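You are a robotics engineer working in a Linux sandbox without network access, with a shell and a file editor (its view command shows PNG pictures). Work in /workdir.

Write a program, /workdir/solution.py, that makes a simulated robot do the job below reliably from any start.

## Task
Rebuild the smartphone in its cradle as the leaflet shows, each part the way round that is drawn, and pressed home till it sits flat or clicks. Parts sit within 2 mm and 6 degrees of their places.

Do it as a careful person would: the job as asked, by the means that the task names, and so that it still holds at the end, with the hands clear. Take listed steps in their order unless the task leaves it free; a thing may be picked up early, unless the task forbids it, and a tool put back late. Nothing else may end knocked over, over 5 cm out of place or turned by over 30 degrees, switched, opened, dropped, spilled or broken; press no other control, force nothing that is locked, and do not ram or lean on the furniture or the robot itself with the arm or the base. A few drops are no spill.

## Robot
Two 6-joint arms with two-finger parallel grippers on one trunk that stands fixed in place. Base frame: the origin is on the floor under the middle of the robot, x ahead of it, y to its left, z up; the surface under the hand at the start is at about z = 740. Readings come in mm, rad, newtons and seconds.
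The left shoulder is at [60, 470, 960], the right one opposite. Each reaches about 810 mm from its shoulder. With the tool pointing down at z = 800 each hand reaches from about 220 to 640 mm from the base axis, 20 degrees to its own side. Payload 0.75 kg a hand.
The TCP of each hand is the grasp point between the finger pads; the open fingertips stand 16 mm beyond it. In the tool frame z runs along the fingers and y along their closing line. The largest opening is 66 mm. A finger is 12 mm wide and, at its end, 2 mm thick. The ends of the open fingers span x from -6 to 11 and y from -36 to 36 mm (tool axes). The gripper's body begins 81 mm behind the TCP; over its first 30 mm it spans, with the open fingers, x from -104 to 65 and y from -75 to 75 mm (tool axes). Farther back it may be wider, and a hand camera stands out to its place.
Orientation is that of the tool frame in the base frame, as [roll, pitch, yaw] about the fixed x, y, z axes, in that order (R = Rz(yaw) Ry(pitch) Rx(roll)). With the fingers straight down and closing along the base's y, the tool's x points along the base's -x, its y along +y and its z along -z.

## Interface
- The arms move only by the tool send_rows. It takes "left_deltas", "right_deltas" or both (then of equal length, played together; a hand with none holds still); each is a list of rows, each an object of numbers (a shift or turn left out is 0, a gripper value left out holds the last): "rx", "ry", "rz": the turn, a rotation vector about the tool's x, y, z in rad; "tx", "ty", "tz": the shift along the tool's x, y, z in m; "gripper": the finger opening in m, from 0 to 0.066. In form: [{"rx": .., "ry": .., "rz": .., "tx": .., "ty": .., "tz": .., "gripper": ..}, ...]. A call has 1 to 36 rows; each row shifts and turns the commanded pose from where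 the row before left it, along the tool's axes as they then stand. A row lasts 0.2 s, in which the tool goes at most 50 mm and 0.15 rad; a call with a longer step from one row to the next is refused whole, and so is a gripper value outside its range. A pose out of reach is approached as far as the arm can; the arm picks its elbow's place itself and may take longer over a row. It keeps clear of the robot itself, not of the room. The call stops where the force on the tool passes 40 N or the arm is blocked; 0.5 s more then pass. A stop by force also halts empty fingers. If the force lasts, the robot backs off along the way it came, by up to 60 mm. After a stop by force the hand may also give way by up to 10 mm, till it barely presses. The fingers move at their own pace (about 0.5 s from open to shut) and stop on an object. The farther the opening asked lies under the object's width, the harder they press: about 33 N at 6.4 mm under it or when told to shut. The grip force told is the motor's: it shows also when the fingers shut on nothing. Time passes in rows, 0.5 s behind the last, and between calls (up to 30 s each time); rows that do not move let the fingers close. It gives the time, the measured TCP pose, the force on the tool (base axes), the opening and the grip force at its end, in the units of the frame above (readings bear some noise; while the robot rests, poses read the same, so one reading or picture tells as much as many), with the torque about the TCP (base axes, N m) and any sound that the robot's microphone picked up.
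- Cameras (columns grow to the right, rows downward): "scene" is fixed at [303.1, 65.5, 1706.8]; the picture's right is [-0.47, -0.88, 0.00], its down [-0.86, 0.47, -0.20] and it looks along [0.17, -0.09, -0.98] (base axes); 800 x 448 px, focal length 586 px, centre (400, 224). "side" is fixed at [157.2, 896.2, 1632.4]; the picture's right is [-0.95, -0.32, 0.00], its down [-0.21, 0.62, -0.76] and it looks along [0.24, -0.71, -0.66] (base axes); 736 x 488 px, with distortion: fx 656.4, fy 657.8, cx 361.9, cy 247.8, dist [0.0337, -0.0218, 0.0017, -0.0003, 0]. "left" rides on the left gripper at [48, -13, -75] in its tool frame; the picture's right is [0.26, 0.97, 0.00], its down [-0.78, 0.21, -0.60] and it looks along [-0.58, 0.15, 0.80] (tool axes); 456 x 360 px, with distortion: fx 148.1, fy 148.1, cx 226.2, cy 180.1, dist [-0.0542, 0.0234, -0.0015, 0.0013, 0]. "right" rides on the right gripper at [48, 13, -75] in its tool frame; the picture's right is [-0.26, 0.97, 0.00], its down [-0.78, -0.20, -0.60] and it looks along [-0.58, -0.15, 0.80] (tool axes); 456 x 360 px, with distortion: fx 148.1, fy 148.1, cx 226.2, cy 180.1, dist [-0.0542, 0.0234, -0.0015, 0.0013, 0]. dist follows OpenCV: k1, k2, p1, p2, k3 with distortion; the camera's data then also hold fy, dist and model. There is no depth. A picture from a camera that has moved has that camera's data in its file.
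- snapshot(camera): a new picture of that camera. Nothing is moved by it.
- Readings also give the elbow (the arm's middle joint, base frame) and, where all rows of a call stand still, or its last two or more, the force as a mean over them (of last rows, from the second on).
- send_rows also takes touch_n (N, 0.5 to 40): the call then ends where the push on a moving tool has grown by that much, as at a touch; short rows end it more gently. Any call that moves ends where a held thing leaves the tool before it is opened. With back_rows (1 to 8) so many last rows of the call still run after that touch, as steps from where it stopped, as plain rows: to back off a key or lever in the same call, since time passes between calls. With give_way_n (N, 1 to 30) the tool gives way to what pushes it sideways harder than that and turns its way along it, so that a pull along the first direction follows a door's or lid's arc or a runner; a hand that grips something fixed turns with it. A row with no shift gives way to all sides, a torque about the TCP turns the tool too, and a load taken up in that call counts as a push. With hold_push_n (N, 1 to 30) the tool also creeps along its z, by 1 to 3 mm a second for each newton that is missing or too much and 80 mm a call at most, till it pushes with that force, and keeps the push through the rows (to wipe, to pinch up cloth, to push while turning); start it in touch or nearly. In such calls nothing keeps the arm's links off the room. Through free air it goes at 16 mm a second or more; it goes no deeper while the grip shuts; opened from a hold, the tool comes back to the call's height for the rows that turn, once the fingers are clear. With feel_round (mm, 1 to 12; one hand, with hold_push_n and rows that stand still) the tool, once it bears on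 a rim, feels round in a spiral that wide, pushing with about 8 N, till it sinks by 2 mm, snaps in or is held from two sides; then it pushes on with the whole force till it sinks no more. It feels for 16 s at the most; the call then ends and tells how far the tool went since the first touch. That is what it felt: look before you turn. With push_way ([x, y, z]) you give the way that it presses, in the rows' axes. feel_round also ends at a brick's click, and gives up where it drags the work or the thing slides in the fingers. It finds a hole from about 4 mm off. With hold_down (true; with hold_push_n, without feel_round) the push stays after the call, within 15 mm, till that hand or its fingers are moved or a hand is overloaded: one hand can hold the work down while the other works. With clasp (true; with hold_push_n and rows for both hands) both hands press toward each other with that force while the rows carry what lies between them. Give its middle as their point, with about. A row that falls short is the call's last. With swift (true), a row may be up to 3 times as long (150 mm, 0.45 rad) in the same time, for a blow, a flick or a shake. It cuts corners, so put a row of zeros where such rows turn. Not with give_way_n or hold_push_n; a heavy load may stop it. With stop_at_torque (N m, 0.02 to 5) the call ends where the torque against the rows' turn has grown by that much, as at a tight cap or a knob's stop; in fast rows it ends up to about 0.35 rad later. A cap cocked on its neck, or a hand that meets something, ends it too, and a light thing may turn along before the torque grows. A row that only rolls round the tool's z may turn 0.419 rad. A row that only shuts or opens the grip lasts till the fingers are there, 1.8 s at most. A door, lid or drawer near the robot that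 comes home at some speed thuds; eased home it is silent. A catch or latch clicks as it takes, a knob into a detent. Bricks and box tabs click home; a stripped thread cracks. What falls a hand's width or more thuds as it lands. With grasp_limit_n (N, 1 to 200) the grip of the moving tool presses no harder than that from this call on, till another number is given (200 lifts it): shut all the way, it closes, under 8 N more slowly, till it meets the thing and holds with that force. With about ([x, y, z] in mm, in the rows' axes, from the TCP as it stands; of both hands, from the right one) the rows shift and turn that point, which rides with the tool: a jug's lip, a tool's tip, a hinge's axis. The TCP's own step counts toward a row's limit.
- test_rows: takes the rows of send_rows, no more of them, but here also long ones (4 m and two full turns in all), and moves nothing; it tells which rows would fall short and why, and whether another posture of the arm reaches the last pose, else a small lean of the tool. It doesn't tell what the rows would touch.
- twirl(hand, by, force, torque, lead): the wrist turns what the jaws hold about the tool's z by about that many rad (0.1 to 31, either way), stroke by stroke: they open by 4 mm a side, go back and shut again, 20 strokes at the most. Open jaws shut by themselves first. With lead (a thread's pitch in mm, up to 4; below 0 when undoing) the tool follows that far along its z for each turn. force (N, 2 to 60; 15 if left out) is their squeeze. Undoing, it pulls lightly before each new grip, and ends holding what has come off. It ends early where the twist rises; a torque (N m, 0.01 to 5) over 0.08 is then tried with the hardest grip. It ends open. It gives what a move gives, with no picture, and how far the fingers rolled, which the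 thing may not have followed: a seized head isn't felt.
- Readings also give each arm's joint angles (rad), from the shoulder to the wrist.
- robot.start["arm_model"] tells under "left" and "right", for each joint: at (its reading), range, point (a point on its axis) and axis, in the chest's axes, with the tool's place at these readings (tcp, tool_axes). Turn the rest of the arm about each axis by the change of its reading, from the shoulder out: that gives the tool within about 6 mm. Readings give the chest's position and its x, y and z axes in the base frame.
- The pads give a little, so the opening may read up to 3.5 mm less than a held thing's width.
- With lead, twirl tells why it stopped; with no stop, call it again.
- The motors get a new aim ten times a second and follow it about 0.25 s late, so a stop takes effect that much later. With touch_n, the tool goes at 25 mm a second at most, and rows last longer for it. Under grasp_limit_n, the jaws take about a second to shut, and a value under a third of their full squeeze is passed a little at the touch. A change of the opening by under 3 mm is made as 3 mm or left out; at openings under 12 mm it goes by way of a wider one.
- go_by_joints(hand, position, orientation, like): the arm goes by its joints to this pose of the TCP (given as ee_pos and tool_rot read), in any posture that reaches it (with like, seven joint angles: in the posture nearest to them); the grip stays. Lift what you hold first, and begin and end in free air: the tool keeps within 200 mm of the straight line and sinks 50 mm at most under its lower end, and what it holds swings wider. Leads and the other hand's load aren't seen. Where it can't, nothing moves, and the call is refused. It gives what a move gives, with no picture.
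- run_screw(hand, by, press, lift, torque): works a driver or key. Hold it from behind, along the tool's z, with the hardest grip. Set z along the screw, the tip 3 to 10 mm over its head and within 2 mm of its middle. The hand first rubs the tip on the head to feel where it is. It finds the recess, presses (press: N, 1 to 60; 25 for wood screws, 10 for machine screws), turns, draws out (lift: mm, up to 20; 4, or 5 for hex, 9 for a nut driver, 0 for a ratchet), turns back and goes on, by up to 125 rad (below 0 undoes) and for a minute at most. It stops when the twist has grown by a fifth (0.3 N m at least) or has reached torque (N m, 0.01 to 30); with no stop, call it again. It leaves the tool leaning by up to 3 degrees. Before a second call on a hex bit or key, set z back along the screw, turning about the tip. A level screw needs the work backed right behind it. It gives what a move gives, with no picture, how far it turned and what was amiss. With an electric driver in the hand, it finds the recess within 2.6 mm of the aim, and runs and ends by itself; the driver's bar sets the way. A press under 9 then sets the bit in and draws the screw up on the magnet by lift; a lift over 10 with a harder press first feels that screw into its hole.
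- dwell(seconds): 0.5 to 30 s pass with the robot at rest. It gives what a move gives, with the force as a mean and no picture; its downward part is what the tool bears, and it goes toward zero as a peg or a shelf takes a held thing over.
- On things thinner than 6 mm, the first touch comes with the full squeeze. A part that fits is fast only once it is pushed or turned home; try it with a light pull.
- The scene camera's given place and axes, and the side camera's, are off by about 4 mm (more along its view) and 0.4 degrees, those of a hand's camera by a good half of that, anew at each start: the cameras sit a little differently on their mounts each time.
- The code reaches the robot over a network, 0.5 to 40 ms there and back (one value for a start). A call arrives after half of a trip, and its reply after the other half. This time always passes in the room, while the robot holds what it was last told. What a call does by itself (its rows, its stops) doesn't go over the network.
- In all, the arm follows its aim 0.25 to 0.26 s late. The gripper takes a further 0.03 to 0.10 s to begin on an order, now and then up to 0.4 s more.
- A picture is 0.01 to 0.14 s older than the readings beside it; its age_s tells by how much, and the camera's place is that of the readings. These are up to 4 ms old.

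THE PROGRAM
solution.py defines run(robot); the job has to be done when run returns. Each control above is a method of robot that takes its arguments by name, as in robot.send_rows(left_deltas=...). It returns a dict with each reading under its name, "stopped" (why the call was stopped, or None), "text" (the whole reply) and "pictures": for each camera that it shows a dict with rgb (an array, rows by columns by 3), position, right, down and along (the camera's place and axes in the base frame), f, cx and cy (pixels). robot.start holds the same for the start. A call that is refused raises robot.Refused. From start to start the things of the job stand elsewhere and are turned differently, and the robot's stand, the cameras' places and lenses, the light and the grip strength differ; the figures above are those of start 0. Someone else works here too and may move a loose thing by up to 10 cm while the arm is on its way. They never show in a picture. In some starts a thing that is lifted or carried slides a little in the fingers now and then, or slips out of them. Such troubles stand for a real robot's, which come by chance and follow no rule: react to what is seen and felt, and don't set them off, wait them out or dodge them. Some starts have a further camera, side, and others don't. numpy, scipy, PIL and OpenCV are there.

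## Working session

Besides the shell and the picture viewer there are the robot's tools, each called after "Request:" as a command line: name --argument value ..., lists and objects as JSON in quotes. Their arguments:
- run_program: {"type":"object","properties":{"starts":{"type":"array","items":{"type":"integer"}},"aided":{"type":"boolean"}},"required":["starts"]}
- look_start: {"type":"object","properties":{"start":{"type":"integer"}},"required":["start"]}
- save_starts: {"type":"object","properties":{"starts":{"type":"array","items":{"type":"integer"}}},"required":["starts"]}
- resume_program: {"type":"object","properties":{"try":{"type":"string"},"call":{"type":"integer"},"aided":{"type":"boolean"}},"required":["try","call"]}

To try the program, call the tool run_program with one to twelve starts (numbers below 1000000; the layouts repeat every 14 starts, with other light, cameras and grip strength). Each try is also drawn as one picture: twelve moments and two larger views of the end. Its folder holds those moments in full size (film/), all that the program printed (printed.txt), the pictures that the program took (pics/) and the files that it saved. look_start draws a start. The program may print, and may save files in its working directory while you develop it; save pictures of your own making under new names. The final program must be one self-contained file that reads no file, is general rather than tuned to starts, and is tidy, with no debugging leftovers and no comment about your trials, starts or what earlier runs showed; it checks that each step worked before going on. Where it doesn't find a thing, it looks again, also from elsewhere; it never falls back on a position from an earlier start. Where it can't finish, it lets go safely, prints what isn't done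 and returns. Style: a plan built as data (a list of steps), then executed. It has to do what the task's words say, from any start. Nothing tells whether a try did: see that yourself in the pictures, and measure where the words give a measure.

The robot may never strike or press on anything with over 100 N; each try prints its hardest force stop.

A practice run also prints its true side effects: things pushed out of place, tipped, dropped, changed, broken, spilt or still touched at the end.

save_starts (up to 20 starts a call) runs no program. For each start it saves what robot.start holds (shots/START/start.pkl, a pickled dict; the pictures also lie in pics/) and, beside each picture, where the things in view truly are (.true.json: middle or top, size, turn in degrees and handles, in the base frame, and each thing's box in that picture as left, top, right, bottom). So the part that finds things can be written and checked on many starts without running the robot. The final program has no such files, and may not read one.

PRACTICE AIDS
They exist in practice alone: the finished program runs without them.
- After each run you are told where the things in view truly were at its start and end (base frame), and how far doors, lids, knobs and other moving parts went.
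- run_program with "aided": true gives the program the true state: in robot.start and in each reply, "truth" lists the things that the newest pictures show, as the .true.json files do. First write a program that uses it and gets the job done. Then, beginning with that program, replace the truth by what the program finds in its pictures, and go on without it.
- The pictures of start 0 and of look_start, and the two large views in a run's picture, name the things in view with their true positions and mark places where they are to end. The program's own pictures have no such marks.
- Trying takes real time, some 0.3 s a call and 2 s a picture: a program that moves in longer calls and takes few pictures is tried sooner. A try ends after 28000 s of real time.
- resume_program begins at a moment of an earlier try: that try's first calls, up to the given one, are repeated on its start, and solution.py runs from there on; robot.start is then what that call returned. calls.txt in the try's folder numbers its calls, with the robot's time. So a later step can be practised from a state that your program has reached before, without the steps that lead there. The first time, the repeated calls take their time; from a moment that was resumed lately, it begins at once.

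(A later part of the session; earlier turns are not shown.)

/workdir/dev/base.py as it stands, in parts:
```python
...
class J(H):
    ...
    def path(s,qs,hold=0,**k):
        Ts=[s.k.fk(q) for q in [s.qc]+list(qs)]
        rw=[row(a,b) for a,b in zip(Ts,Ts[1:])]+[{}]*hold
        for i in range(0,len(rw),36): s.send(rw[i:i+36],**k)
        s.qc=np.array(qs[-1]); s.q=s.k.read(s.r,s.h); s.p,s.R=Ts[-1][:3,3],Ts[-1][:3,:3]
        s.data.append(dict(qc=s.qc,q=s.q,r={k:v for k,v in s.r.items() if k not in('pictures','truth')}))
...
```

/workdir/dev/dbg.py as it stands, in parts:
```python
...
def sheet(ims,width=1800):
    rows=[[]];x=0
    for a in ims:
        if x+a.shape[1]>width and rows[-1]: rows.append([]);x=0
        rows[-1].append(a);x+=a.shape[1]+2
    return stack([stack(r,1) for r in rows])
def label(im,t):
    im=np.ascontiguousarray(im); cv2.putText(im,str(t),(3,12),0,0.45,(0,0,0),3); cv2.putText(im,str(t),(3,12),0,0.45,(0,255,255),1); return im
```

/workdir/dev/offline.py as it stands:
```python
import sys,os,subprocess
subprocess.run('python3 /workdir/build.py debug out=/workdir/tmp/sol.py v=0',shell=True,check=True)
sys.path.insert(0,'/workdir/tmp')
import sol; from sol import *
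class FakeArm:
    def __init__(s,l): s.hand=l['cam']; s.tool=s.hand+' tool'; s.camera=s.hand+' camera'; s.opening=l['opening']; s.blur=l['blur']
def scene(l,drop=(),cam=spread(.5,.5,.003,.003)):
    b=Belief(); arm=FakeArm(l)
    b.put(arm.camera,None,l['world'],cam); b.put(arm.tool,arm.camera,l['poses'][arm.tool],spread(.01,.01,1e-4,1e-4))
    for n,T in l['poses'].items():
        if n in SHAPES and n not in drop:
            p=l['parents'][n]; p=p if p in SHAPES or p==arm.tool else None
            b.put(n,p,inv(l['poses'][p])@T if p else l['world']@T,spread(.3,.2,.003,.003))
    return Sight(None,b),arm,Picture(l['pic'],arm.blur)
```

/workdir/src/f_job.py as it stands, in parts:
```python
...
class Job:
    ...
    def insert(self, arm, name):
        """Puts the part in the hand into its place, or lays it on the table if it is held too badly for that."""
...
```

Request:
run_program --starts '[158,159,160,161,162,163,164,165,166,167,168,169]'

```text
start 158: the program ran to its end; ended at 1130 s after 668 calls; force stops 0; side effects: none; picture: runs/112_start158/film.png
truly, at the start (base frame, mm): screen frame middle [570.0, 149.0, 756.0], turned -84.0 degrees; earpiece middle [553.0, -305.0, 755.0], turned -104.0 degrees; loudspeaker middle [530.0, -172.0, 756.0], turned -104.0 degrees; vibration unit middle [500.0, -292.0, 756.0], turned -104.0 degrees; main board middle [434.0, 136.0, 755.0], turned -84.0 degrees; flat battery pack middle [425.0, 225.0, 756.0], turned -84.0 degrees; main camera middle [583.0, -185.0, 756.0], turned -104.0 degrees; wide camera middle [568.0, -245.0, 756.0], turned -104.0 degrees; charging socket block middle [515.0, -232.0, 756.0], turned -104.0 degrees; chip shield middle [470.0, -184.0, 754.0],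 turned -104.0 degrees; card reader middle [453.0, -252.0, 754.0], turned -104.0 degrees; board cover middle [417.0, -161.0, 754.0], turned -104.0 degrees; speaker cover middle [395.0, -248.0, 754.0], turned -104.0 degrees; back cover middle [534.0, 320.0, 748.0], turned 64.0 degrees; module mat middle [486.0, -224.0, 746.0], turned -104.0 degrees; wide plug middle [354.0, -508.0, 744.0], turned -90.0 degrees
truly, at the end (base frame, mm): screen frame middle [540.0, -5.0, 761.0], turned -90.0 degrees; loudspeaker middle [488.0, 11.0, 765.0], turned -90.0 degrees; main board middle [572.0, -5.0, 764.0], turned -90.0 degrees; flat battery pack middle [528.0, -5.0, 765.0], turned -90.0 degrees; main camera middle [594.0, 15.0, 766.0], turned -91.0 degrees; charging socket block middle [488.0, -11.0, 765.0], turned -91.0 degrees; chip shield middle [572.0, 6.0, 766.0], turned -92.0 degrees; card reader middle [572.0, -19.0, 766.0], turned -90.0 degrees; board cover middle [572.0, -5.0, 768.0], turned -92.0 degrees; speaker cover middle [488.0, -5.0, 768.0], turned -91.0 degrees; back cover middle [540.0, -5.0, 766.0], turned -90.0 degrees; wide plug middle [354.0, -508.0, 744.0], turned -90.0 degrees; power button middle [385.0, 520.0, 754.0], turned -90.0 degrees; module mat middle [486.0, -224.0, 746.0], turned -104.0 degrees; wide parts mat middle [514.0, 189.0, 746.0], turned -84.0 degrees; top cap middle [444.0, 555.0, 751.0], turned -90.0 degrees

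start 159: the program ran to its end; ended at 1084 s after 660 calls; force stops 0; side effects: none; picture: runs/112_start159/film.png
truly, at the start (base frame, mm): screen frame middle [545.0, 153.0, 756.0], turned -80.0 degrees; earpiece middle [625.0, -315.0, 755.0], turned -86.0 degrees; loudspeaker middle [562.0, -195.0, 756.0], turned -86.0 degrees; vibration unit middle [570.0, -318.0, 756.0], turned -86.0 degrees; main board middle [410.0, 129.0, 755.0], turned -80.0 degrees; flat battery pack middle [394.0, 217.0, 756.0], turned -80.0 degrees; main camera middle [616.0, -191.0, 756.0], turned -86.0 degrees; wide camera middle [621.0, -253.0, 756.0], turned -86.0 degrees; charging socket block middle [566.0, -257.0, 756.0], turned -86.0 degrees; chip shield middle [509.0, -226.0, 754.0], turned -86.0 degrees; card reader middle [514.0, -295.0, 754.0], turned -86.0 degrees; board cover middle [451.0, -220.0, 754.0], turned -86.0 degrees; speaker cover middle [457.0, -309.0, 754.0], turned -86.0 degrees; back cover middle [559.0, 280.0, 750.0], turned 121.0 degrees; wide parts mat middle [485.0, 188.0, 746.0], turned -80.0 degrees; module mat middle [536.0, -259.0, 746.0], turned -86.0 degrees
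truly, at the end (base frame, mm): screen frame middle [540.0, -55.0, 761.0], turned -90.0 degrees; earpiece middle [596.0, -72.0, 764.0], turned -90.0 degrees; loudspeaker middle [488.0, -39.0, 765.0], turned -90.0 degrees; vibration unit middle [488.0, -76.0, 765.0], turned -90.0 degrees; main board middle [572.0, -55.0, 764.0], turned -90.0 degrees; flat battery pack middle [529.0, -55.0, 765.0], turned -90.0 degrees; main camera middle [594.0, -35.0, 766.0], turned -91.0 degrees; wide camera middle [595.0, -52.0, 765.0], turned -90.0 degrees; charging socket block middle [489.0, -60.0, 765.0], turned -91.0 degrees; chip shield middle [572.0, -43.0, 766.0], turned -90.0 degrees; card reader middle [572.0, -69.0, 766.0], turned -90.0 degrees; board cover middle [572.0, -55.0, 768.0], turned -90.0 degrees; speaker cover middle [489.0, -55.0, 768.0], turned -91.0 degrees; back cover middle [540.0, -55.0, 766.0], turned -90.0 degrees; power button middle [385.0, 470.0, 754.0], turned -90.0 degrees; top cap middle [444.0, 505.0, 751.0], turned -90.0 degrees

start 160: the program ran to its end; ended at 1258 s after 730 calls; force stops 0; side effects: none; picture: runs/112_start160/film.png
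truly, at the start (base frame, mm): screen frame middle [540.0, 188.0, 756.0], turned -101.0 degrees; earpiece middle [575.0, -265.0, 755.0], turned -100.0 degrees; loudspeaker middle [542.0, -134.0, 756.0], turned -100.0 degrees; vibration unit middle [521.0, -256.0, 756.0], turned -100.0 degrees; main board middle [405.0, 215.0, 755.0], turned -101.0 degrees; flat battery pack middle [423.0, 303.0, 756.0], turned -101.0 degrees; main camera middle [596.0, -143.0, 756.0], turned -100.0 degrees; wide camera middle [585.0, -204.0, 756.0], turned -100.0 degrees; charging socket block middle [531.0, -195.0, 756.0], turned -100.0 degrees; chip shield middle [483.0, -151.0, 754.0], turned -100.0 degrees; card reader middle [471.0, -220.0, 754.0], turned -100.0 degrees; board cover middle [428.0, -131.0, 754.0], turned -100.0 degrees; speaker cover middle [413.0, -220.0, 754.0], turned -100.0 degrees; back cover middle [523.0, 305.0, 750.0], turned -15.0 degrees; module mat middle [501.0, -190.0, 746.0], turned -100.0 degrees; wide parts mat middle [498.0, 242.0, 746.0], turned -101.0 degrees
truly, at the end (base frame, mm): screen frame middle [540.0, 45.0, 761.0], turned -90.0 degrees; earpiece middle [596.0, 28.0, 764.0], turned -90.0 degrees; loudspeaker middle [489.0, 61.0, 765.0], turned -90.0 degrees; vibration unit middle [489.0, 23.0, 765.0], turned -90.0 degrees; main board middle [572.0, 45.0, 764.0], turned -90.0 degrees; flat battery pack middle [529.0, 45.0, 765.0], turned -90.0 degrees; main camera middle [594.0, 65.0, 766.0], turned -90.0 degrees; wide camera middle [595.0, 48.0, 765.0], turned -89.0 degrees; charging socket block middle [489.0, 39.0, 765.0], turned -90.0 degrees; chip shield middle [572.0, 57.0, 766.0], turned -92.0 degrees; card reader middle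 [572.0, 31.0, 766.0], turned -91.0 degrees; board cover middle [572.0, 45.0, 768.0], turned -90.0 degrees; speaker cover middle [489.0, 45.0, 768.0], turned -90.0 degrees; back cover middle [540.0, 45.0, 766.0], turned -90.0 degrees; wide plug middle [354.0, -458.0, 744.0], turned -90.0 degrees; wide parts mat middle [498.0, 242.0, 746.0], turned -101.0 degrees

start 161: the program ran to its end; ended at 1180 s after 706 calls; force stops 0; side effects: none; picture: runs/112_start161/film.png
truly, at the start (base frame, mm): screen frame middle [565.0, 200.0, 756.0], turned -94.0 degrees; earpiece middle [579.0, -274.0, 755.0], turned -95.0 degrees; loudspeaker middle [535.0, -146.0, 756.0], turned -95.0 degrees; vibration unit middle [524.0, -270.0, 756.0], turned -95.0 degrees; main board middle [429.0, 211.0, 755.0], turned -94.0 degrees; flat battery pack middle [436.0, 301.0, 756.0], turned -94.0 degrees; main camera middle [590.0, -151.0, 756.0], turned -95.0 degrees; wide camera middle [584.0, -212.0, 756.0], turned -95.0 degrees; charging socket block middle [530.0, -208.0, 756.0], turned -95.0 degrees; chip shield middle [478.0, -168.0, 754.0], turned -95.0 degrees; card reader middle [472.0, -238.0, 754.0], turned -95.0 degrees; board cover middle [422.0, -153.0, 754.0], turned -95.0 degrees; speaker cover middle [414.0, -243.0, 754.0], turned -95.0 degrees; back cover middle [496.0, 121.0, 750.0], turned -102.0 degrees; module mat middle [500.0, -205.0, 746.0], turned -95.0 degrees; wide plug middle [355.0, -458.0, 744.0], turned -90.0 degrees
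truly, at the end (base frame, mm): screen frame middle [540.0, 45.0, 761.0], turned -90.0 degrees; earpiece middle [596.0, 27.0, 764.0], turned -90.0 degrees; loudspeaker middle [488.0, 60.0, 765.0], turned -90.0 degrees; vibration unit middle [488.0, 24.0, 765.0], turned -90.0 degrees; main board middle [572.0, 45.0, 764.0], turned -90.0 degrees; flat battery pack middle [529.0, 45.0, 765.0], turned -90.0 degrees; main camera middle [594.0, 65.0, 766.0], turned -89.0 degrees; wide camera middle [595.0, 48.0, 765.0], turned -90.0 degrees; charging socket block middle [489.0, 39.0, 765.0], turned -90.0 degrees; chip shield middle [572.0, 56.0, 766.0], turned -92.0 degrees; card reader middle [572.0, 31.0, 766.0], turned -92.0 degrees; board cover middle [572.0, 45.0, 768.0], turned -90.0 degrees; speaker cover middle [489.0, 45.0, 768.0], turned -90.0 degrees; back cover middle [540.0, 45.0, 766.0], turned -90.0 degrees; wide plug middle [355.0, -458.0, 744.0], turned -90.0 degrees; wide parts mat middle [517.0, 249.0, 746.0], turned -94.0 degrees

start 162: the program ran to its end; ended at 1096 s after 653 calls; force stops 0; side effects: none; picture: runs/112_start162/film.png
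truly, at the start (base frame, mm): screen frame middle [553.0, 155.0, 756.0], turned -75.0 degrees; earpiece middle [608.0, -311.0, 755.0], turned -93.0 degrees; loudspeaker middle [559.0, -184.0, 756.0], turned -93.0 degrees; vibration unit middle [553.0, -308.0, 756.0], turned -93.0 degrees; main board middle [421.0, 120.0, 755.0], turned -75.0 degrees; flat battery pack middle [398.0, 207.0, 756.0], turned -75.0 degrees; main camera middle [614.0, -187.0, 756.0], turned -93.0 degrees; wide camera middle [611.0, -249.0, 756.0], turned -93.0 degrees; charging socket block middle [556.0, -246.0, 756.0], turned -93.0 degrees; chip shield middle [503.0, -208.0, 754.0], turned -93.0 degrees; card reader middle [499.0, -278.0, 754.0], turned -93.0 degrees; board cover middle [446.0, -195.0, 754.0], turned -93.0 degrees; speaker cover middle [442.0, -285.0, 754.0], turned -93.0 degrees; back cover middle [510.0, 272.0, 750.0], turned 53.0 degrees; wide parts mat middle [491.0, 186.0, 746.0], turned -75.0 degrees; module mat middle [526.0, -244.0, 746.0], turned -93.0 degrees
truly, at the end (base frame, mm): screen frame middle [540.0, -54.0, 761.0], turned -90.0 degrees; earpiece middle [596.0, -72.0, 764.0], turned -90.0 degrees; loudspeaker middle [489.0, -39.0, 765.0], turned -89.0 degrees; vibration unit middle [489.0, -76.0, 765.0], turned -90.0 degrees; main board middle [572.0, -55.0, 764.0], turned -90.0 degrees; flat battery pack middle [529.0, -54.0, 765.0], turned -90.0 degrees; main camera middle [594.0, -35.0, 766.0], turned -91.0 degrees; wide camera middle [595.0, -51.0, 765.0], turned -91.0 degrees; charging socket block middle [489.0, -60.0, 765.0], turned -92.0 degrees; chip shield middle [572.0, -43.0, 766.0], turned -91.0 degrees; card reader middle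 [572.0, -69.0, 766.0], turned -91.0 degrees; board cover middle [572.0, -54.0, 768.0], turned -90.0 degrees; speaker cover middle [489.0, -54.0, 768.0], turned -90.0 degrees; back cover middle [540.0, -54.0, 766.0], turned -90.0 degrees; power button middle [385.0, 470.0, 754.0], turned -90.0 degrees; top cap middle [444.0, 505.0, 751.0], turned -90.0 degrees

start 163: the program ran to its end; ended at 1309 s after 770 calls; force stops 0; side effects: none; picture: runs/112_start163/film.png
truly, at the start (base frame, mm): screen frame middle [531.0, 227.0, 756.0], turned -88.0 degrees; earpiece middle [579.0, -154.0, 755.0], turned -87.0 degrees; loudspeaker middle [518.0, -33.0, 756.0], turned -87.0 degrees; vibration unit middle [524.0, -157.0, 756.0], turned -87.0 degrees; main board middle [394.0, 222.0, 755.0], turned -88.0 degrees; flat battery pack middle [391.0, 312.0, 756.0], turned -88.0 degrees; main camera middle [573.0, -30.0, 756.0], turned -87.0 degrees; wide camera middle [576.0, -92.0, 756.0], turned -87.0 degrees; charging socket block middle [521.0, -95.0, 756.0], turned -87.0 degrees; chip shield middle [464.0, -63.0, 754.0], turned -87.0 degrees; card reader middle [468.0, -133.0, 754.0], turned -87.0 degrees; board cover middle [407.0, -56.0, 754.0], turned -87.0 degrees; speaker cover middle [412.0, -146.0, 754.0], turned -87.0 degrees; back cover middle [514.0, 391.0, 749.0], turned -15.0 degrees; wide parts mat middle [477.0, 270.0, 746.0], turned -88.0 degrees; module mat middle [491.0, -96.0, 746.0], turned -87.0 degrees
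truly, at the end (base frame, mm): screen frame middle [540.0, 95.0, 761.0], turned -90.0 degrees; earpiece middle [596.0, 77.0, 764.0], turned -90.0 degrees; loudspeaker middle [488.0, 111.0, 765.0], turned -91.0 degrees; vibration unit middle [488.0, 74.0, 765.0], turned -90.0 degrees; main board middle [571.0, 95.0, 764.0], turned -90.0 degrees; flat battery pack middle [528.0, 95.0, 765.0], turned -90.0 degrees; main camera middle [594.0, 115.0, 766.0], turned -90.0 degrees; wide camera middle [595.0, 98.0, 765.0], turned -90.0 degrees; charging socket block middle [488.0, 89.0, 765.0], turned -91.0 degrees; chip shield middle [571.0, 107.0, 766.0], turned -92.0 degrees; card reader middle [571.0, 81.0, 766.0], turned -91.0 degrees; board cover middle [572.0, 95.0, 768.0], turned -90.0 degrees; speaker cover middle [488.0, 95.0, 768.0], turned -90.0 degrees; back cover middle [540.0, 95.0, 766.0], turned -90.0 degrees; wide plug middle [354.0, -408.0, 744.0], turned -90.0 degrees; wide parts mat middle [477.0, 270.0, 746.0], turned -88.0 degrees

start 164: the program ran to its end; ended at 1282 s after 730 calls; force stops 0; side effects: none; picture: runs/112_start164/film.png
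truly, at the start (base frame, mm): screen frame middle [550.0, 207.0, 756.0], turned -69.0 degrees; earpiece middle [535.0, -189.0, 755.0], turned -98.0 degrees; loudspeaker middle [499.0, -58.0, 756.0], turned -98.0 degrees; vibration unit middle [481.0, -181.0, 756.0], turned -98.0 degrees; main board middle [421.0, 159.0, 755.0], turned -69.0 degrees; flat battery pack middle [390.0, 244.0, 756.0], turned -69.0 degrees; main camera middle [553.0, -66.0, 756.0], turned -98.0 degrees; wide camera middle [544.0, -128.0, 756.0], turned -98.0 degrees; charging socket block middle [490.0, -120.0, 756.0], turned -98.0 degrees; chip shield middle [440.0, -77.0, 754.0], turned -98.0 degrees; card reader middle [430.0, -146.0, 754.0], turned -98.0 degrees; board cover middle [385.0, -59.0, 754.0], turned -98.0 degrees; speaker cover middle [373.0, -148.0, 754.0], turned -98.0 degrees; back cover middle [519.0, 349.0, 750.0], turned -104.0 degrees; module mat middle [460.0, -115.0, 746.0], turned -98.0 degrees; wide parts mat middle [485.0, 231.0, 746.0], turned -69.0 degrees
truly, at the end (base frame, mm): screen frame middle [540.0, 45.0, 761.0], turned -90.0 degrees; earpiece middle [596.0, 27.0, 764.0], turned -90.0 degrees; loudspeaker middle [488.0, 60.0, 765.0], turned -90.0 degrees; vibration unit middle [488.0, 23.0, 765.0], turned -90.0 degrees; main board middle [572.0, 44.0, 764.0], turned -90.0 degrees; flat battery pack middle [529.0, 45.0, 765.0], turned -90.0 degrees; main camera middle [594.0, 64.0, 766.0], turned -90.0 degrees; wide camera middle [595.0, 48.0, 765.0], turned -91.0 degrees; charging socket block middle [488.0, 39.0, 765.0], turned -90.0 degrees; chip shield middle [572.0, 56.0, 766.0], turned -92.0 degrees; card reader middle [572.0, 30.0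, 766.0], turned -91.0 degrees; board cover middle [572.0, 45.0, 768.0], turned -90.0 degrees; speaker cover middle [488.0, 45.0, 768.0], turned -90.0 degrees; back cover middle [540.0, 45.0, 766.0], turned -90.0 degrees; wide plug middle [354.0, -458.0, 744.0], turned -90.0 degrees; wide parts mat middle [485.0, 231.0, 746.0], turned -69.0 degrees

start 165: the program ran to its end; ended at 49 s after 12 calls; force stops 0; side effects: none; picture: runs/112_start165/film.png
truly, at the start (base frame, mm): screen frame middle [533.0, 211.0, 756.0], turned -79.0 degrees; earpiece middle [618.0, -237.0, 755.0], turned -80.0 degrees; loudspeaker middle [542.0, -124.0, 756.0], turned -80.0 degrees; vibration unit middle [564.0, -246.0, 756.0], turned -80.0 degrees; main board middle [398.0, 185.0, 755.0], turned -79.0 degrees; flat battery pack middle [381.0, 274.0, 756.0], turned -79.0 degrees; main camera middle [596.0, -115.0, 756.0], turned -80.0 degrees; wide camera middle [607.0, -176.0, 756.0], turned -80.0 degrees; charging socket block middle [553.0, -185.0, 756.0], turned -80.0 degrees; chip shield middle [493.0, -161.0, 754.0], turned -80.0 degrees; card reader middle [505.0, -230.0, 754.0], turned -80.0 degrees; board cover middle [435.0, -161.0, 754.0], turned -80.0 degrees; speaker cover middle [451.0, -250.0, 754.0], turned -80.0 degrees; back cover middle [471.0, 386.0, 748.0], turned 10.0 degrees; wide parts mat middle [473.0, 245.0, 746.0], turned -79.0 degrees; module mat middle [523.0, -191.0, 746.0], turned -80.0 degrees
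truly, at the end (base frame, mm): screen frame middle [533.0, 211.0, 756.0], turned -79.0 degrees; earpiece middle [618.0, -237.0, 755.0], turned -80.0 degrees; loudspeaker middle [542.0, -124.0, 756.0], turned -80.0 degrees; vibration unit middle [564.0, -246.0, 756.0], turned -80.0 degrees; main board middle [398.0, 185.0, 755.0], turned -79.0 degrees; flat battery pack middle [381.0, 274.0, 756.0], turned -79.0 degrees; main camera middle [596.0, -115.0, 756.0], turned -80.0 degrees; wide camera middle [607.0, -176.0, 756.0], turned -80.0 degrees; charging socket block middle [553.0, -185.0, 756.0], turned -80.0 degrees; chip shield middle [493.0, -161.0, 754.0], turned -80.0 degrees; card reader middle [505.0, -230.0, 754.0], turned -80.0 degrees; board cover middle [435.0, -161.0, 754.0], turned -80.0 degrees; speaker cover middle [451.0, -250.0, 754.0], turned -80.0 degrees; back cover middle [471.0, 386.0, 748.0], turned 10.0 degrees; wide plug middle [354.0, -458.0, 744.0], turned -90.0 degrees; wide parts mat middle [473.0, 245.0, 746.0], turned -79.0 degrees
Stopped: the wide mat was not found. Not fitted: screen frame, earpiece, wide camera, main camera, vibration unit, loudspeaker, charging socket, main board, card reader, chip shield, battery, speaker cover, board cover, back cover

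start 166: the program ran to its end; ended at 1296 s after 744 calls; force stops 0; side effects: none; picture: runs/112_start166/film.png
truly, at the start (base frame, mm): screen frame middle [522.0, 228.0, 756.0], turned -100.0 degrees; earpiece middle [538.0, -220.0, 755.0], turned -104.0 degrees; loudspeaker middle [515.0, -86.0, 756.0], turned -104.0 degrees; vibration unit middle [484.0, -206.0, 756.0], turned -104.0 degrees; main board middle [387.0, 252.0, 755.0], turned -100.0 degrees; flat battery pack middle [403.0, 340.0, 756.0], turned -100.0 degrees; main camera middle [568.0, -100.0, 756.0], turned -104.0 degrees; wide camera middle [553.0, -160.0, 756.0], turned -104.0 degrees; charging socket block middle [500.0, -146.0, 756.0], turned -104.0 degrees; chip shield middle [455.0, -99.0, 754.0], turned -104.0 degrees; card reader middle [438.0, -167.0, 754.0], turned -104.0 degrees; board cover middle [402.0, -75.0, 754.0], turned -104.0 degrees; speaker cover middle [380.0, -162.0, 754.0], turned -104.0 degrees; back cover middle [548.0, 383.0, 749.0], turned -79.0 degrees; wide parts mat middle [479.0, 281.0, 746.0], turned -100.0 degrees; module mat middle [470.0, -139.0, 746.0], turned -104.0 degrees
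truly, at the end (base frame, mm): screen frame middle [540.0, 45.0, 761.0], turned -90.0 degrees; loudspeaker middle [488.0, 61.0, 765.0], turned -90.0 degrees; vibration unit middle [488.0, 24.0, 765.0], turned -90.0 degrees; main board middle [572.0, 45.0, 764.0], turned -90.0 degrees; flat battery pack middle [529.0, 45.0, 765.0], turned -90.0 degrees; charging socket block middle [489.0, 39.0, 765.0], turned -91.0 degrees; chip shield middle [572.0, 57.0, 766.0], turned -92.0 degrees; card reader middle [572.0, 31.0, 766.0], turned -91.0 degrees; board cover middle [572.0, 45.0, 768.0], turned -90.0 degrees; speaker cover middle [489.0, 45.0, 768.0], turned -90.0 degrees; back cover middle [540.0, 45.0, 766.0], turned -90.0 degrees; wide plug middle [355.0, -458.0, 744.0], turned -90.0 degrees; wide parts mat middle [479.0, 281.0, 746.0], turned -100.0 degrees; charging lead middle [266.0, -511.0, 742.0]; narrow plug middle [355.0, -562.0, 744.0], turned -90.0 degrees; power button middle [385.0, 570.0, 754.0], turned -90.0 degrees

start 167: the program ran to its end; ended at 1548 s after 894 calls; force stops 0; side effects: none; picture: runs/112_start167/film.png
truly, at the start (base frame, mm): screen frame middle [551.0, 244.0, 756.0], turned -99.0 degrees; earpiece middle [559.0, -238.0, 755.0], turned -93.0 degrees; loudspeaker middle [510.0, -112.0, 756.0], turned -93.0 degrees; vibration unit middle [504.0, -236.0, 756.0], turned -93.0 degrees; main board middle [416.0, 266.0, 755.0], turned -99.0 degrees; flat battery pack middle [430.0, 355.0, 756.0], turned -99.0 degrees; main camera middle [565.0, -114.0, 756.0], turned -93.0 degrees; wide camera middle [562.0, -176.0, 756.0], turned -93.0 degrees; charging socket block middle [507.0, -174.0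, 756.0], turned -93.0 degrees; chip shield middle [454.0, -136.0, 754.0], turned -93.0 degrees; card reader middle [451.0, -206.0, 754.0], turned -93.0 degrees; board cover middle [397.0, -124.0, 754.0], turned -93.0 degrees; speaker cover middle [393.0, -213.0, 754.0], turned -93.0 degrees; back cover middle [603.0, 405.0, 748.0], turned 37.0 degrees; module mat middle [477.0, -172.0, 746.0], turned -93.0 degrees; wide plug middle [354.0, -458.0, 744.0], turned -90.0 degrees
truly, at the end (base frame, mm): screen frame middle [540.0, 45.0, 761.0], turned -90.0 degrees; earpiece middle [596.0, 27.0, 764.0], turned -90.0 degrees; loudspeaker middle [489.0, 61.0, 765.0], turned -90.0 degrees; vibration unit middle [488.0, 24.0, 765.0], turned -90.0 degrees; main board middle [572.0, 45.0, 764.0], turned -90.0 degrees; flat battery pack middle [529.0, 45.0, 765.0], turned -90.0 degrees; main camera middle [594.0, 65.0, 766.0], turned -90.0 degrees; wide camera middle [595.0, 48.0, 765.0], turned -90.0 degrees; charging socket block middle [488.0, 40.0, 765.0], turned -90.0 degrees; chip shield middle [572.0, 57.0, 766.0], turned -92.0 degrees; card reader middle [572.0, 31.0, 766.0], turned -91.0 degrees; board cover middle [572.0, 45.0, 768.0], turned -90.0 degrees; speaker cover middle [488.0, 45.0, 768.0], turned -90.0 degrees; back cover middle [540.0, 45.0, 766.0], turned -90.0 degrees; wide plug middle [354.0, -458.0, 744.0], turned -90.0 degrees; wide parts mat middle [507.0, 297.0, 746.0], turned -99.0 degrees

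start 168: the program ran to its end; ended at 1604 s after 902 calls; force stops 0; side effects: none; picture: runs/112_start168/film.png
truly, at the start (base frame, mm): screen frame middle [553.0, 212.0, 756.0], turned -92.0 degrees; earpiece middle [559.0, -226.0, 755.0], turned -86.0 degrees; loudspeaker middle [496.0, -106.0, 756.0], turned -86.0 degrees; vibration unit middle [504.0, -230.0, 756.0], turned -86.0 degrees; main board middle [416.0, 217.0, 755.0], turned -92.0 degrees; flat battery pack middle [420.0, 307.0, 756.0], turned -92.0 degrees; main camera middle [551.0, -103.0, 756.0], turned -86.0 degrees; wide camera middle [555.0, -164.0, 756.0], turned -86.0 degrees; charging socket block middle [500.0, -168.0, 756.0], turned -86.0 degrees; chip shield middle [443.0, -137.0, 754.0], turned -86.0 degrees; card reader middle [447.0, -207.0, 754.0], turned -86.0 degrees; board cover middle [385.0, -131.0, 754.0], turned -86.0 degrees; speaker cover middle [391.0, -220.0, 754.0], turned -86.0 degrees; back cover middle [400.0, 62.0, 744.0], turned 5.0 degrees; module mat middle [470.0, -170.0, 746.0], turned -86.0 degrees; wide plug middle [354.0, -458.0, 744.0], turned -90.0 degrees
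truly, at the end (base frame, mm): screen frame middle [540.0, 45.0, 761.0], turned -90.0 degrees; earpiece middle [596.0, 27.0, 764.0], turned -90.0 degrees; loudspeaker middle [488.0, 60.0, 765.0], turned -90.0 degrees; vibration unit middle [489.0, 23.0, 765.0], turned -90.0 degrees; main board middle [572.0, 45.0, 764.0], turned -90.0 degrees; flat battery pack middle [529.0, 45.0, 765.0], turned -90.0 degrees; main camera middle [594.0, 64.0, 766.0], turned -90.0 degrees; wide camera middle [595.0, 48.0, 765.0], turned -91.0 degrees; charging socket block middle [489.0, 39.0, 765.0], turned -90.0 degrees; chip shield middle [572.0, 56.0, 766.0], turned -93.0 degrees; card reader middle [572.0, 31.0, 766.0], turned -91.0 degrees; board cover middle [572.0, 45.0, 768.0], turned -92.0 degrees; speaker cover middle [489.0, 45.0, 768.0], turned -90.0 degrees; back cover middle [540.0, 45.0, 766.0], turned -90.0 degrees; wide plug middle [354.0, -458.0, 744.0], turned -90.0 degrees; wide parts mat middle [503.0, 259.0, 746.0], turned -92.0 degrees

start 169: the program ran to its end; ended at 1344 s after 791 calls; force stops 0; side effects: none; picture: runs/112_start169/film.png
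truly, at the start (base frame, mm): screen frame middle [525.0, 181.0, 756.0], turned -90.0 degrees; earpiece middle [600.0, -229.0, 755.0], turned -86.0 degrees; loudspeaker middle [536.0, -109.0, 756.0], turned -86.0 degrees; vibration unit middle [545.0, -233.0, 756.0], turned -86.0 degrees; main board middle [388.0, 181.0, 755.0], turned -90.0 degrees; flat battery pack middle [388.0, 271.0, 756.0], turned -90.0 degrees; main camera middle [591.0, -105.0, 756.0], turned -86.0 degrees; wide camera middle [595.0, -167.0, 756.0], turned -86.0 degrees; charging socket block middle [540.0, -171.0, 756.0], turned -86.0 degrees; chip shield middle [483.0, -140.0, 754.0], turned -86.0 degrees; card reader middle [488.0, -210.0, 754.0], turned -86.0 degrees; board cover middle [425.0, -134.0, 754.0], turned -86.0 degrees; speaker cover middle [432.0, -224.0, 754.0], turned -86.0 degrees; back cover middle [562.0, 311.0, 750.0], turned 135.0 degrees; wide parts mat middle [473.0, 226.0, 746.0], turned -90.0 degrees; module mat middle [510.0, -173.0, 746.0], turned -86.0 degrees
truly, at the end (base frame, mm): screen frame middle [540.0, 45.0, 761.0], turned -90.0 degrees; earpiece middle [596.0, 27.0, 764.0], turned -90.0 degrees; loudspeaker middle [488.0, 61.0, 765.0], turned -89.0 degrees; vibration unit middle [488.0, 24.0, 765.0], turned -90.0 degrees; main board middle [572.0, 45.0, 764.0], turned -90.0 degrees; flat battery pack middle [528.0, 45.0, 765.0], turned -90.0 degrees; main camera middle [594.0, 64.0, 766.0], turned -90.0 degrees; wide camera middle [595.0, 48.0, 765.0], turned -89.0 degrees; charging socket block middle [488.0, 39.0, 765.0], turned -90.0 degrees; chip shield middle [572.0, 57.0, 766.0], turned -91.0 degrees; card reader middle [572.0, 31.0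, 766.0], turned -89.0 degrees; board cover middle [572.0, 45.0, 768.0], turned -90.0 degrees; speaker cover middle [488.0, 45.0, 768.0], turned -90.0 degrees; back cover middle [540.0, 45.0, 766.0], turned -90.0 degrees; wide plug middle [354.0, -458.0, 744.0], turned -90.0 degrees; wide parts mat middle [473.0, 226.0, 746.0], turned -90.0 degrees
```

```bash
cd /workdir && ls runs/112_start165 runs/112_start165/pics && cat runs/112_start165/calls.txt && ls runs/112_start158/pics | tail -12 && ls runs/112_start166/pics | tail -12; cat tmp/raw.py; cat tmp/of.py
```

```text
runs/112_start165:
calls.txt
film
film.png
pics
printed.txt
solution.py

runs/112_start165/pics:
000_left.json
000_left.png
000_right.json
000_right.png
000_scene.json
000_scene.png
000_side.json
000_side.png
005_left.json
005_left.png
007_left.json
007_left.png
010_left.json
010_left.png
013_left.json
013_left.png
016_left.json
016_left.png
1 7.0 s send_rows
2 14.6 s send_rows
3 14.6 s snapshot
4 19.1 s send_rows
5 19.1 s snapshot
6 28.0 s send_rows
7 28.1 s snapshot
8 36.3 s send_rows
9 36.3 s snapshot
10 42.5 s send_rows
11 42.5 s snapshot
12 48.7 s send_rows
706_right.json
706_right.png
708_right.json
708_right.png
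710_right.json
710_right.png
720_right.json
720_right.png
722_right.json
722_right.png
724_right.json
724_right.png
783_left.json
783_left.png
785_left.json
785_left.png
787_left.json
787_left.png
799_left.json
799_left.png
801_left.json
801_left.png
803_left.json
803_left.png
# raw.py RUN x y z half scale first last [step]: crops of the program's own pictures around a base-frame point
import sys,glob,json,cv2,numpy as np
sys.path.insert(0,'/workdir/dev'); import dbg
run=sys.argv[1]; P=np.array(sys.argv[2:5],float); h=int(sys.argv[5]); k=float(sys.argv[6]); a,b=map(int,sys.argv[7:9]); ims=[]
for f in sorted(glob.glob(f'/workdir/runs/{run}/pics/*_*.json'),key=lambda f:int(f.split('/')[-1].split('_')[0])):
    n,cam=f.split('/')[-1][:-5].split('_')[:2]
    if not a<=int(n)<=b or cam not in('left','right'): continue
    c=json.load(open(f)); p=np.array([c['right'],c['down'],c['along']])@(P-c['position'])
    x,y=p[:2]/p[2]; r2=x*x+y*y; g=1+r2*(c['dist'][0]+r2*c['dist'][1]); u,v=int(x*g*c['f']+c['cx']),int(y*g*c['f']+c['cy'])
    if not(0<=u<456 and 0<=v<360): continue
    im=cv2.copyMakeBorder(cv2.imread(f[:-4]+'png'),h,h,h,h,cv2.BORDER_CONSTANT)[v:v+2*h,u:u+2*h]
    ims.append(dbg.label(cv2.resize(im,None,fx=k,fy=k,interpolation=cv2.INTER_CUBIC),f"{n} {cam[0]} d{p[2]:.0f}"))
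cv2.imwrite('/workdir/tmp/v.png',dbg.sheet(ims[::int(sys.argv[9]) if len(sys.argv)>9 else 1],1300))
# replays the searches that ended in FOUND, and the survey's, with the present code
import sys,glob,re; sys.path.insert(0,'/workdir/dev')
from offline import *
from multiprocessing import Pool
sol.VERBOSE=-1
def work(run):
    L=pickle.load(open(run+'/log.pkl','rb')); out=[]; n=0; jobs=[]
    for line in open(run+'/trace.txt'):
        m=re.match(r'\s+picture (\d+)',line)
        if m: n=int(m[1])
        m=re.match(r'FOUND (.*?) \[([^\]]*)\] (.*)',line)
        if m and 'on_edge' not in m[3]: jobs.append((m[1],n,np.array(m[2].split(),float),'1.8' in m[3]))
    for name in ('cradle','wide mat','module mat'):
        first=next(i for i,l in enumerate(L) if name in l['poses']); jobs.append((name,first,untwist(L[first+1]['world']@L[first+1]['poses'][name])*(1,1,1,57.3,57.3,57.3),False))
    for name,n,old,sure in jobs[:9]+jobs[9:][-3:]:
        l=L[n]; first=name=='cradle'
        s,arm,pic=scene(l,cam=spread(4,4,.03,.03) if name in ('cradle','module mat') else spread(2,2,.01,.01)); b=s.belief
        tip=apply(l['world']@l['poses'][l['cam']+' tool'],TIP)
        if name in PARTS:
            b.hand_over(name,None,spread(1,1,.1,.1))
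            job=Job.__new__(Job); job.belief,job.sight,job.home=b,s,{p for p in (FRAME,) if b.parent[p]=='cradle'}; arm.tip=lambda: tip
            job.take_bearings(arm,pic,[name])
            ok=job.search(arm,pic,name,tip[0]+15,tip[1],least_rating=1.75*sure)
        else:
            ok=s.search(arm,pic,name,b.pose(name)[:3,3],140,np.radians(np.arange(-32,33,4)),spread(10,.2,.001,.1))
        P=b.pose(name); d=np.hypot(*(P[:2,3]-old[:2])); up=P[2,2]*turn(old[3:]/57.3)[2,2]
        out.append('.' if ok and d<7 and up>.8 else f'[{name} {n} {ok} d{d:.0f} {up:.1f}]')
    return run.split('/')[-1]+' '+''.join(out)
runs=[r for b in sys.argv[1:] for r in sorted(glob.glob(f'/workdir/runs/{b}_*'))]
with Pool(2) as p: print('\n'.join(p.map(work,runs,1)))
```

View /workdir/runs/112_start165/film.png

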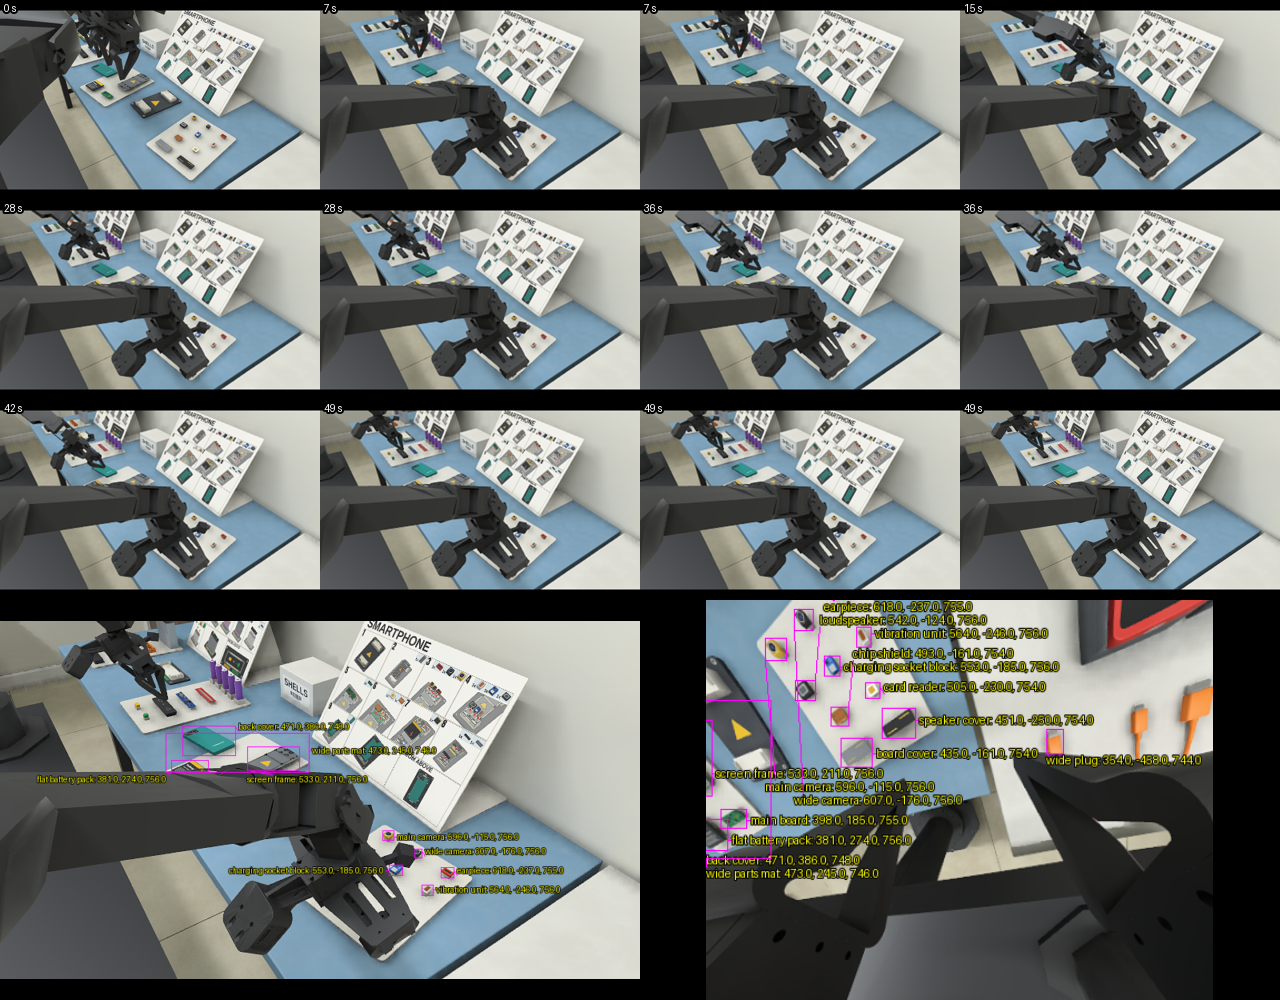

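```bash
cd /workdir && python3 -c "
import cv2,sys,numpy as np
sys.path.insert(0,'dev'); import dbg
ims=[dbg.label(cv2.imread(f'runs/112_start165/pics/{n}_left.png'),n) for n in ('000','005','007','010','013','016')]
cv2.imwrite('tmp/v.png',dbg.sheet(ims,1400))"; cat dev/offline.py; cat src/z_debug.py; cat build.py
```

```text
import sys,os,subprocess
subprocess.run('python3 /workdir/build.py debug out=/workdir/tmp/sol.py v=0',shell=True,check=True)
sys.path.insert(0,'/workdir/tmp')
import sol; from sol import *
class FakeArm:
    def __init__(s,l): s.hand=l['cam']; s.tool=s.hand+' tool'; s.camera=s.hand+' camera'; s.opening=l['opening']; s.blur=l['blur']
def scene(l,drop=(),cam=spread(.5,.5,.003,.003)):
    b=Belief(); arm=FakeArm(l)
    b.put(arm.camera,None,l['world'],cam); b.put(arm.tool,arm.camera,l['poses'][arm.tool],spread(.01,.01,1e-4,1e-4))
    for n,T in l['poses'].items():
        if n in SHAPES and n not in drop:
            p=l['parents'][n]; p=p if p in SHAPES or p==arm.tool else None
            b.put(n,p,inv(l['poses'][p])@T if p else l['world']@T,spread(.3,.2,.003,.003))
    return Sight(None,b),arm,Picture(l['pic'],arm.blur)
# ---- development harness
import traceback, io
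LOG, PANELS, VERBOSE, TRACE = [], [], 1, open('trace.txt', 'w') if os.path.basename(os.getcwd()) not in ('workdir', 'src') else io.StringIO()
def note(*a, level=1):
    print(*a, file=TRACE, flush=True)
    if level <= VERBOSE: print(*a)
def log_picture(sight, arm, taken):
    b = sight.belief
    LOG.append(dict(tag=str(arm.time), cam=arm.hand, pic=taken, read=arm.reply, opening=arm.opening, blur=arm.blur, parents=dict(b.parent),
                    poses={n: b.pose(n, arm.camera) for n in b.local}, world=b.pose(arm.camera)))
    note(f'  picture {len(LOG) - 1} t={arm.time}', level=2)
def panel(tpl, scale):
    if tpl.empty: return np.zeros((20, 60, 3), np.uint8)
    B = np.linalg.inv(RGB_TO_YCC).T; h, w = tpl.size
    x, y = np.meshgrid(tpl.low[0] + tpl.pitch * np.arange(w), tpl.low[1] + tpl.pitch * np.arange(h))
    raw = tpl.picture.sample(np.c_[x.ravel(), y.ravel(), np.ones(h * w)] * 100, 1)[0].reshape(h, w, 3) @ B
    mod = tpl.palette[tpl.label] @ B; mod[tpl.at] = tpl.model @ B
    return np.hstack([cv2.resize(np.clip(a, 0, 255).astype(np.uint8)[::-1, ::-1, ::-1], None, fx=scale, fy=scale, interpolation=cv2.INTER_CUBIC) for a in (raw, mod)])
def log_match(arm, name, tpl, finding, likeness, support):
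    import dbg
    J, prior, shift, information = finding
    note(f'   see {arm.hand[0]} {name:15s} like {likeness:.2f} sup {support:.2f} shift', shift[:3], (shift[3:] * 1e3).round(), 'chi %.1f' % np.sqrt(shift @ np.linalg.solve(prior, shift)), 'blur %.2f' % arm.blur,
         level=1 if likeness < .6 or support < .35 else 2)
    if name in PARTS and (max(tpl.size) < 130 or name in ('back cover',) or likeness < .6) or likeness < .6:
        PANELS.append(dbg.label(panel(tpl, 1 if max(tpl.size) > 130 else 2), f'{len(LOG) - 1} {name[:6]} {likeness:.2f} {support:.2f}'))
class Counted:
    def __init__(self, robot, count=0): self._robot, self.count, self.start, self.Refused, self.truth = robot, count, robot.start, robot.Refused, None
    def __getattr__(self, name):
        def call(**k):
            self.count += 1
            r = getattr(self._robot, name)(**k)
            if r.get('truth'): self.truth = r['truth']
            return r
        return call
def checkpoint(job, tag):
    robot = job.robot
    state = dict(belief=vars(job.belief), arms=[{k: v for k, v in vars(a).items() if k not in ('robot', 'belief')} for a in job.arms],
                 job={k: v for k, v in vars(job).items() if k not in ('robot', 'belief', 'arms', 'sight')}, count=robot.count)
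    pickle.dump(state, open(f'ck_{robot.count}.pkl', 'wb'))
    told = ''
    for t in robot.truth or []:
        if t['name'].replace('flat ', '').startswith(tag.partition(' ')[2]): told = f"truth {t['centre']} yaw {t['yaw']} tilt {t['tilt']} {t['foot_top_z']}"
    note('CK', robot.count, tag, 't=%.0f' % max(a.time for a in job.arms), told, level=1 if tag.startswith(('held', 'placed')) else 0)
    if tag == STOP: raise KeyboardInterrupt
def restore(robot, path):
    state = pickle.load(open(path, 'rb'))
    job = Job.__new__(Job); job.robot = Counted(robot, state['count']); job.belief = Belief(); vars(job.belief).update(state['belief']); job.tries = Counter(); job.handlings = 0; vars(job).update(state['job'])
    job.arms = []
    for d in state['arms']:
        a = Arm.__new__(Arm); vars(a).update(d, robot=job.robot, belief=job.belief); job.arms.append(a)
    job.sight = Sight(job.robot, job.belief)
    return job
def experiment(job):
    for job.step in range(getattr(job, 'step', 0), len(PLAN)):
        action, *names = PLAN[job.step]
        if action is Job.survey and 'module mat' in job.belief.local: continue
        action(job, *names)
        if action is Job.survey:
            for n in ('cradle', *MATS, 'back cover'): note(n, untwist(job.belief.pose(n)) * (1, 1, 1, 57.3, 57.3, 57.3), level=1)
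            checkpoint(job, 'survey')
    job.withdraw()
    note('FINISHED', level=-1)
RESUME = STOP = None
def run(robot):
    import dbg
    t0 = time.process_time()
    job = restore(robot, RESUME) if RESUME else Job(Counted(robot))
    try: experiment(job)
    except KeyboardInterrupt: pass
    except Exception: note(traceback.format_exc()[-700:], level=-1)
    finally:
        pickle.dump(LOG, open('log.pkl', 'wb'))
        for i in range(0, len(PANELS), 40): cv2.imwrite(f'fits{i // 40}.png', dbg.sheet(PANELS[i:i + 40]))
        note('END calls', job.robot.count, 'pictures', len(LOG), 'cpu %.0f' % (time.process_time() - t0), level=-1)
"""python3 build.py [debug] [resume=runs/X/ck_N.pkl] [stop='done battery'] [exp=file] [v=1] [out=solution.py]"""
import sys,glob,re
args=dict(a.partition('=')[::2] for a in sys.argv[1:])
files=sorted(glob.glob('/workdir/src/[a-y]_*.py'))
text='\n\n'.join(open(f).read() for f in files)
if 'debug' in args:
    text+='\n\n'+open('/workdir/src/z_debug.py').read()
    if 'resume' in args: text+=f"\nRESUME={('/workdir/'+args['resume'])!r}\n"
    if 'stop' in args: text+=f"\nSTOP={args['stop']!r}\n"
    if 'v' in args: text+=f"\nVERBOSE={args['v']}\n"
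    if 'exp' in args: text+='\n'+open(args['exp']).read()
else:
    text=''.join(l for l in text.splitlines(True) if not l.rstrip().endswith('#D'))
    text=re.sub(r'\n\n\n(?=    )','\n\n',text)
open(args.get('out','/workdir/solution.py'),'w').write(text)
compile(text,'solution','exec')
```

View /workdir/tmp/v.png

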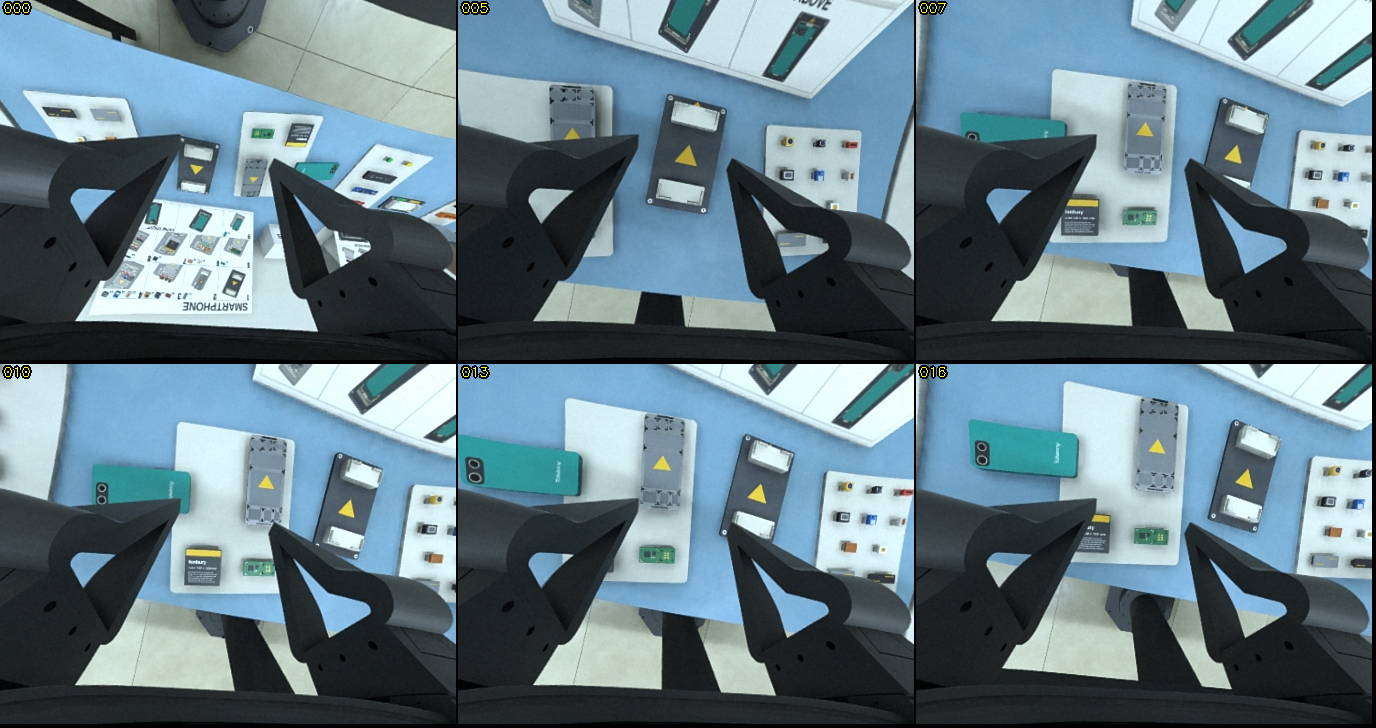

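```bash
cd /workdir && python3 build.py debug stop='survey' v=3
```

```text
(no output)
```

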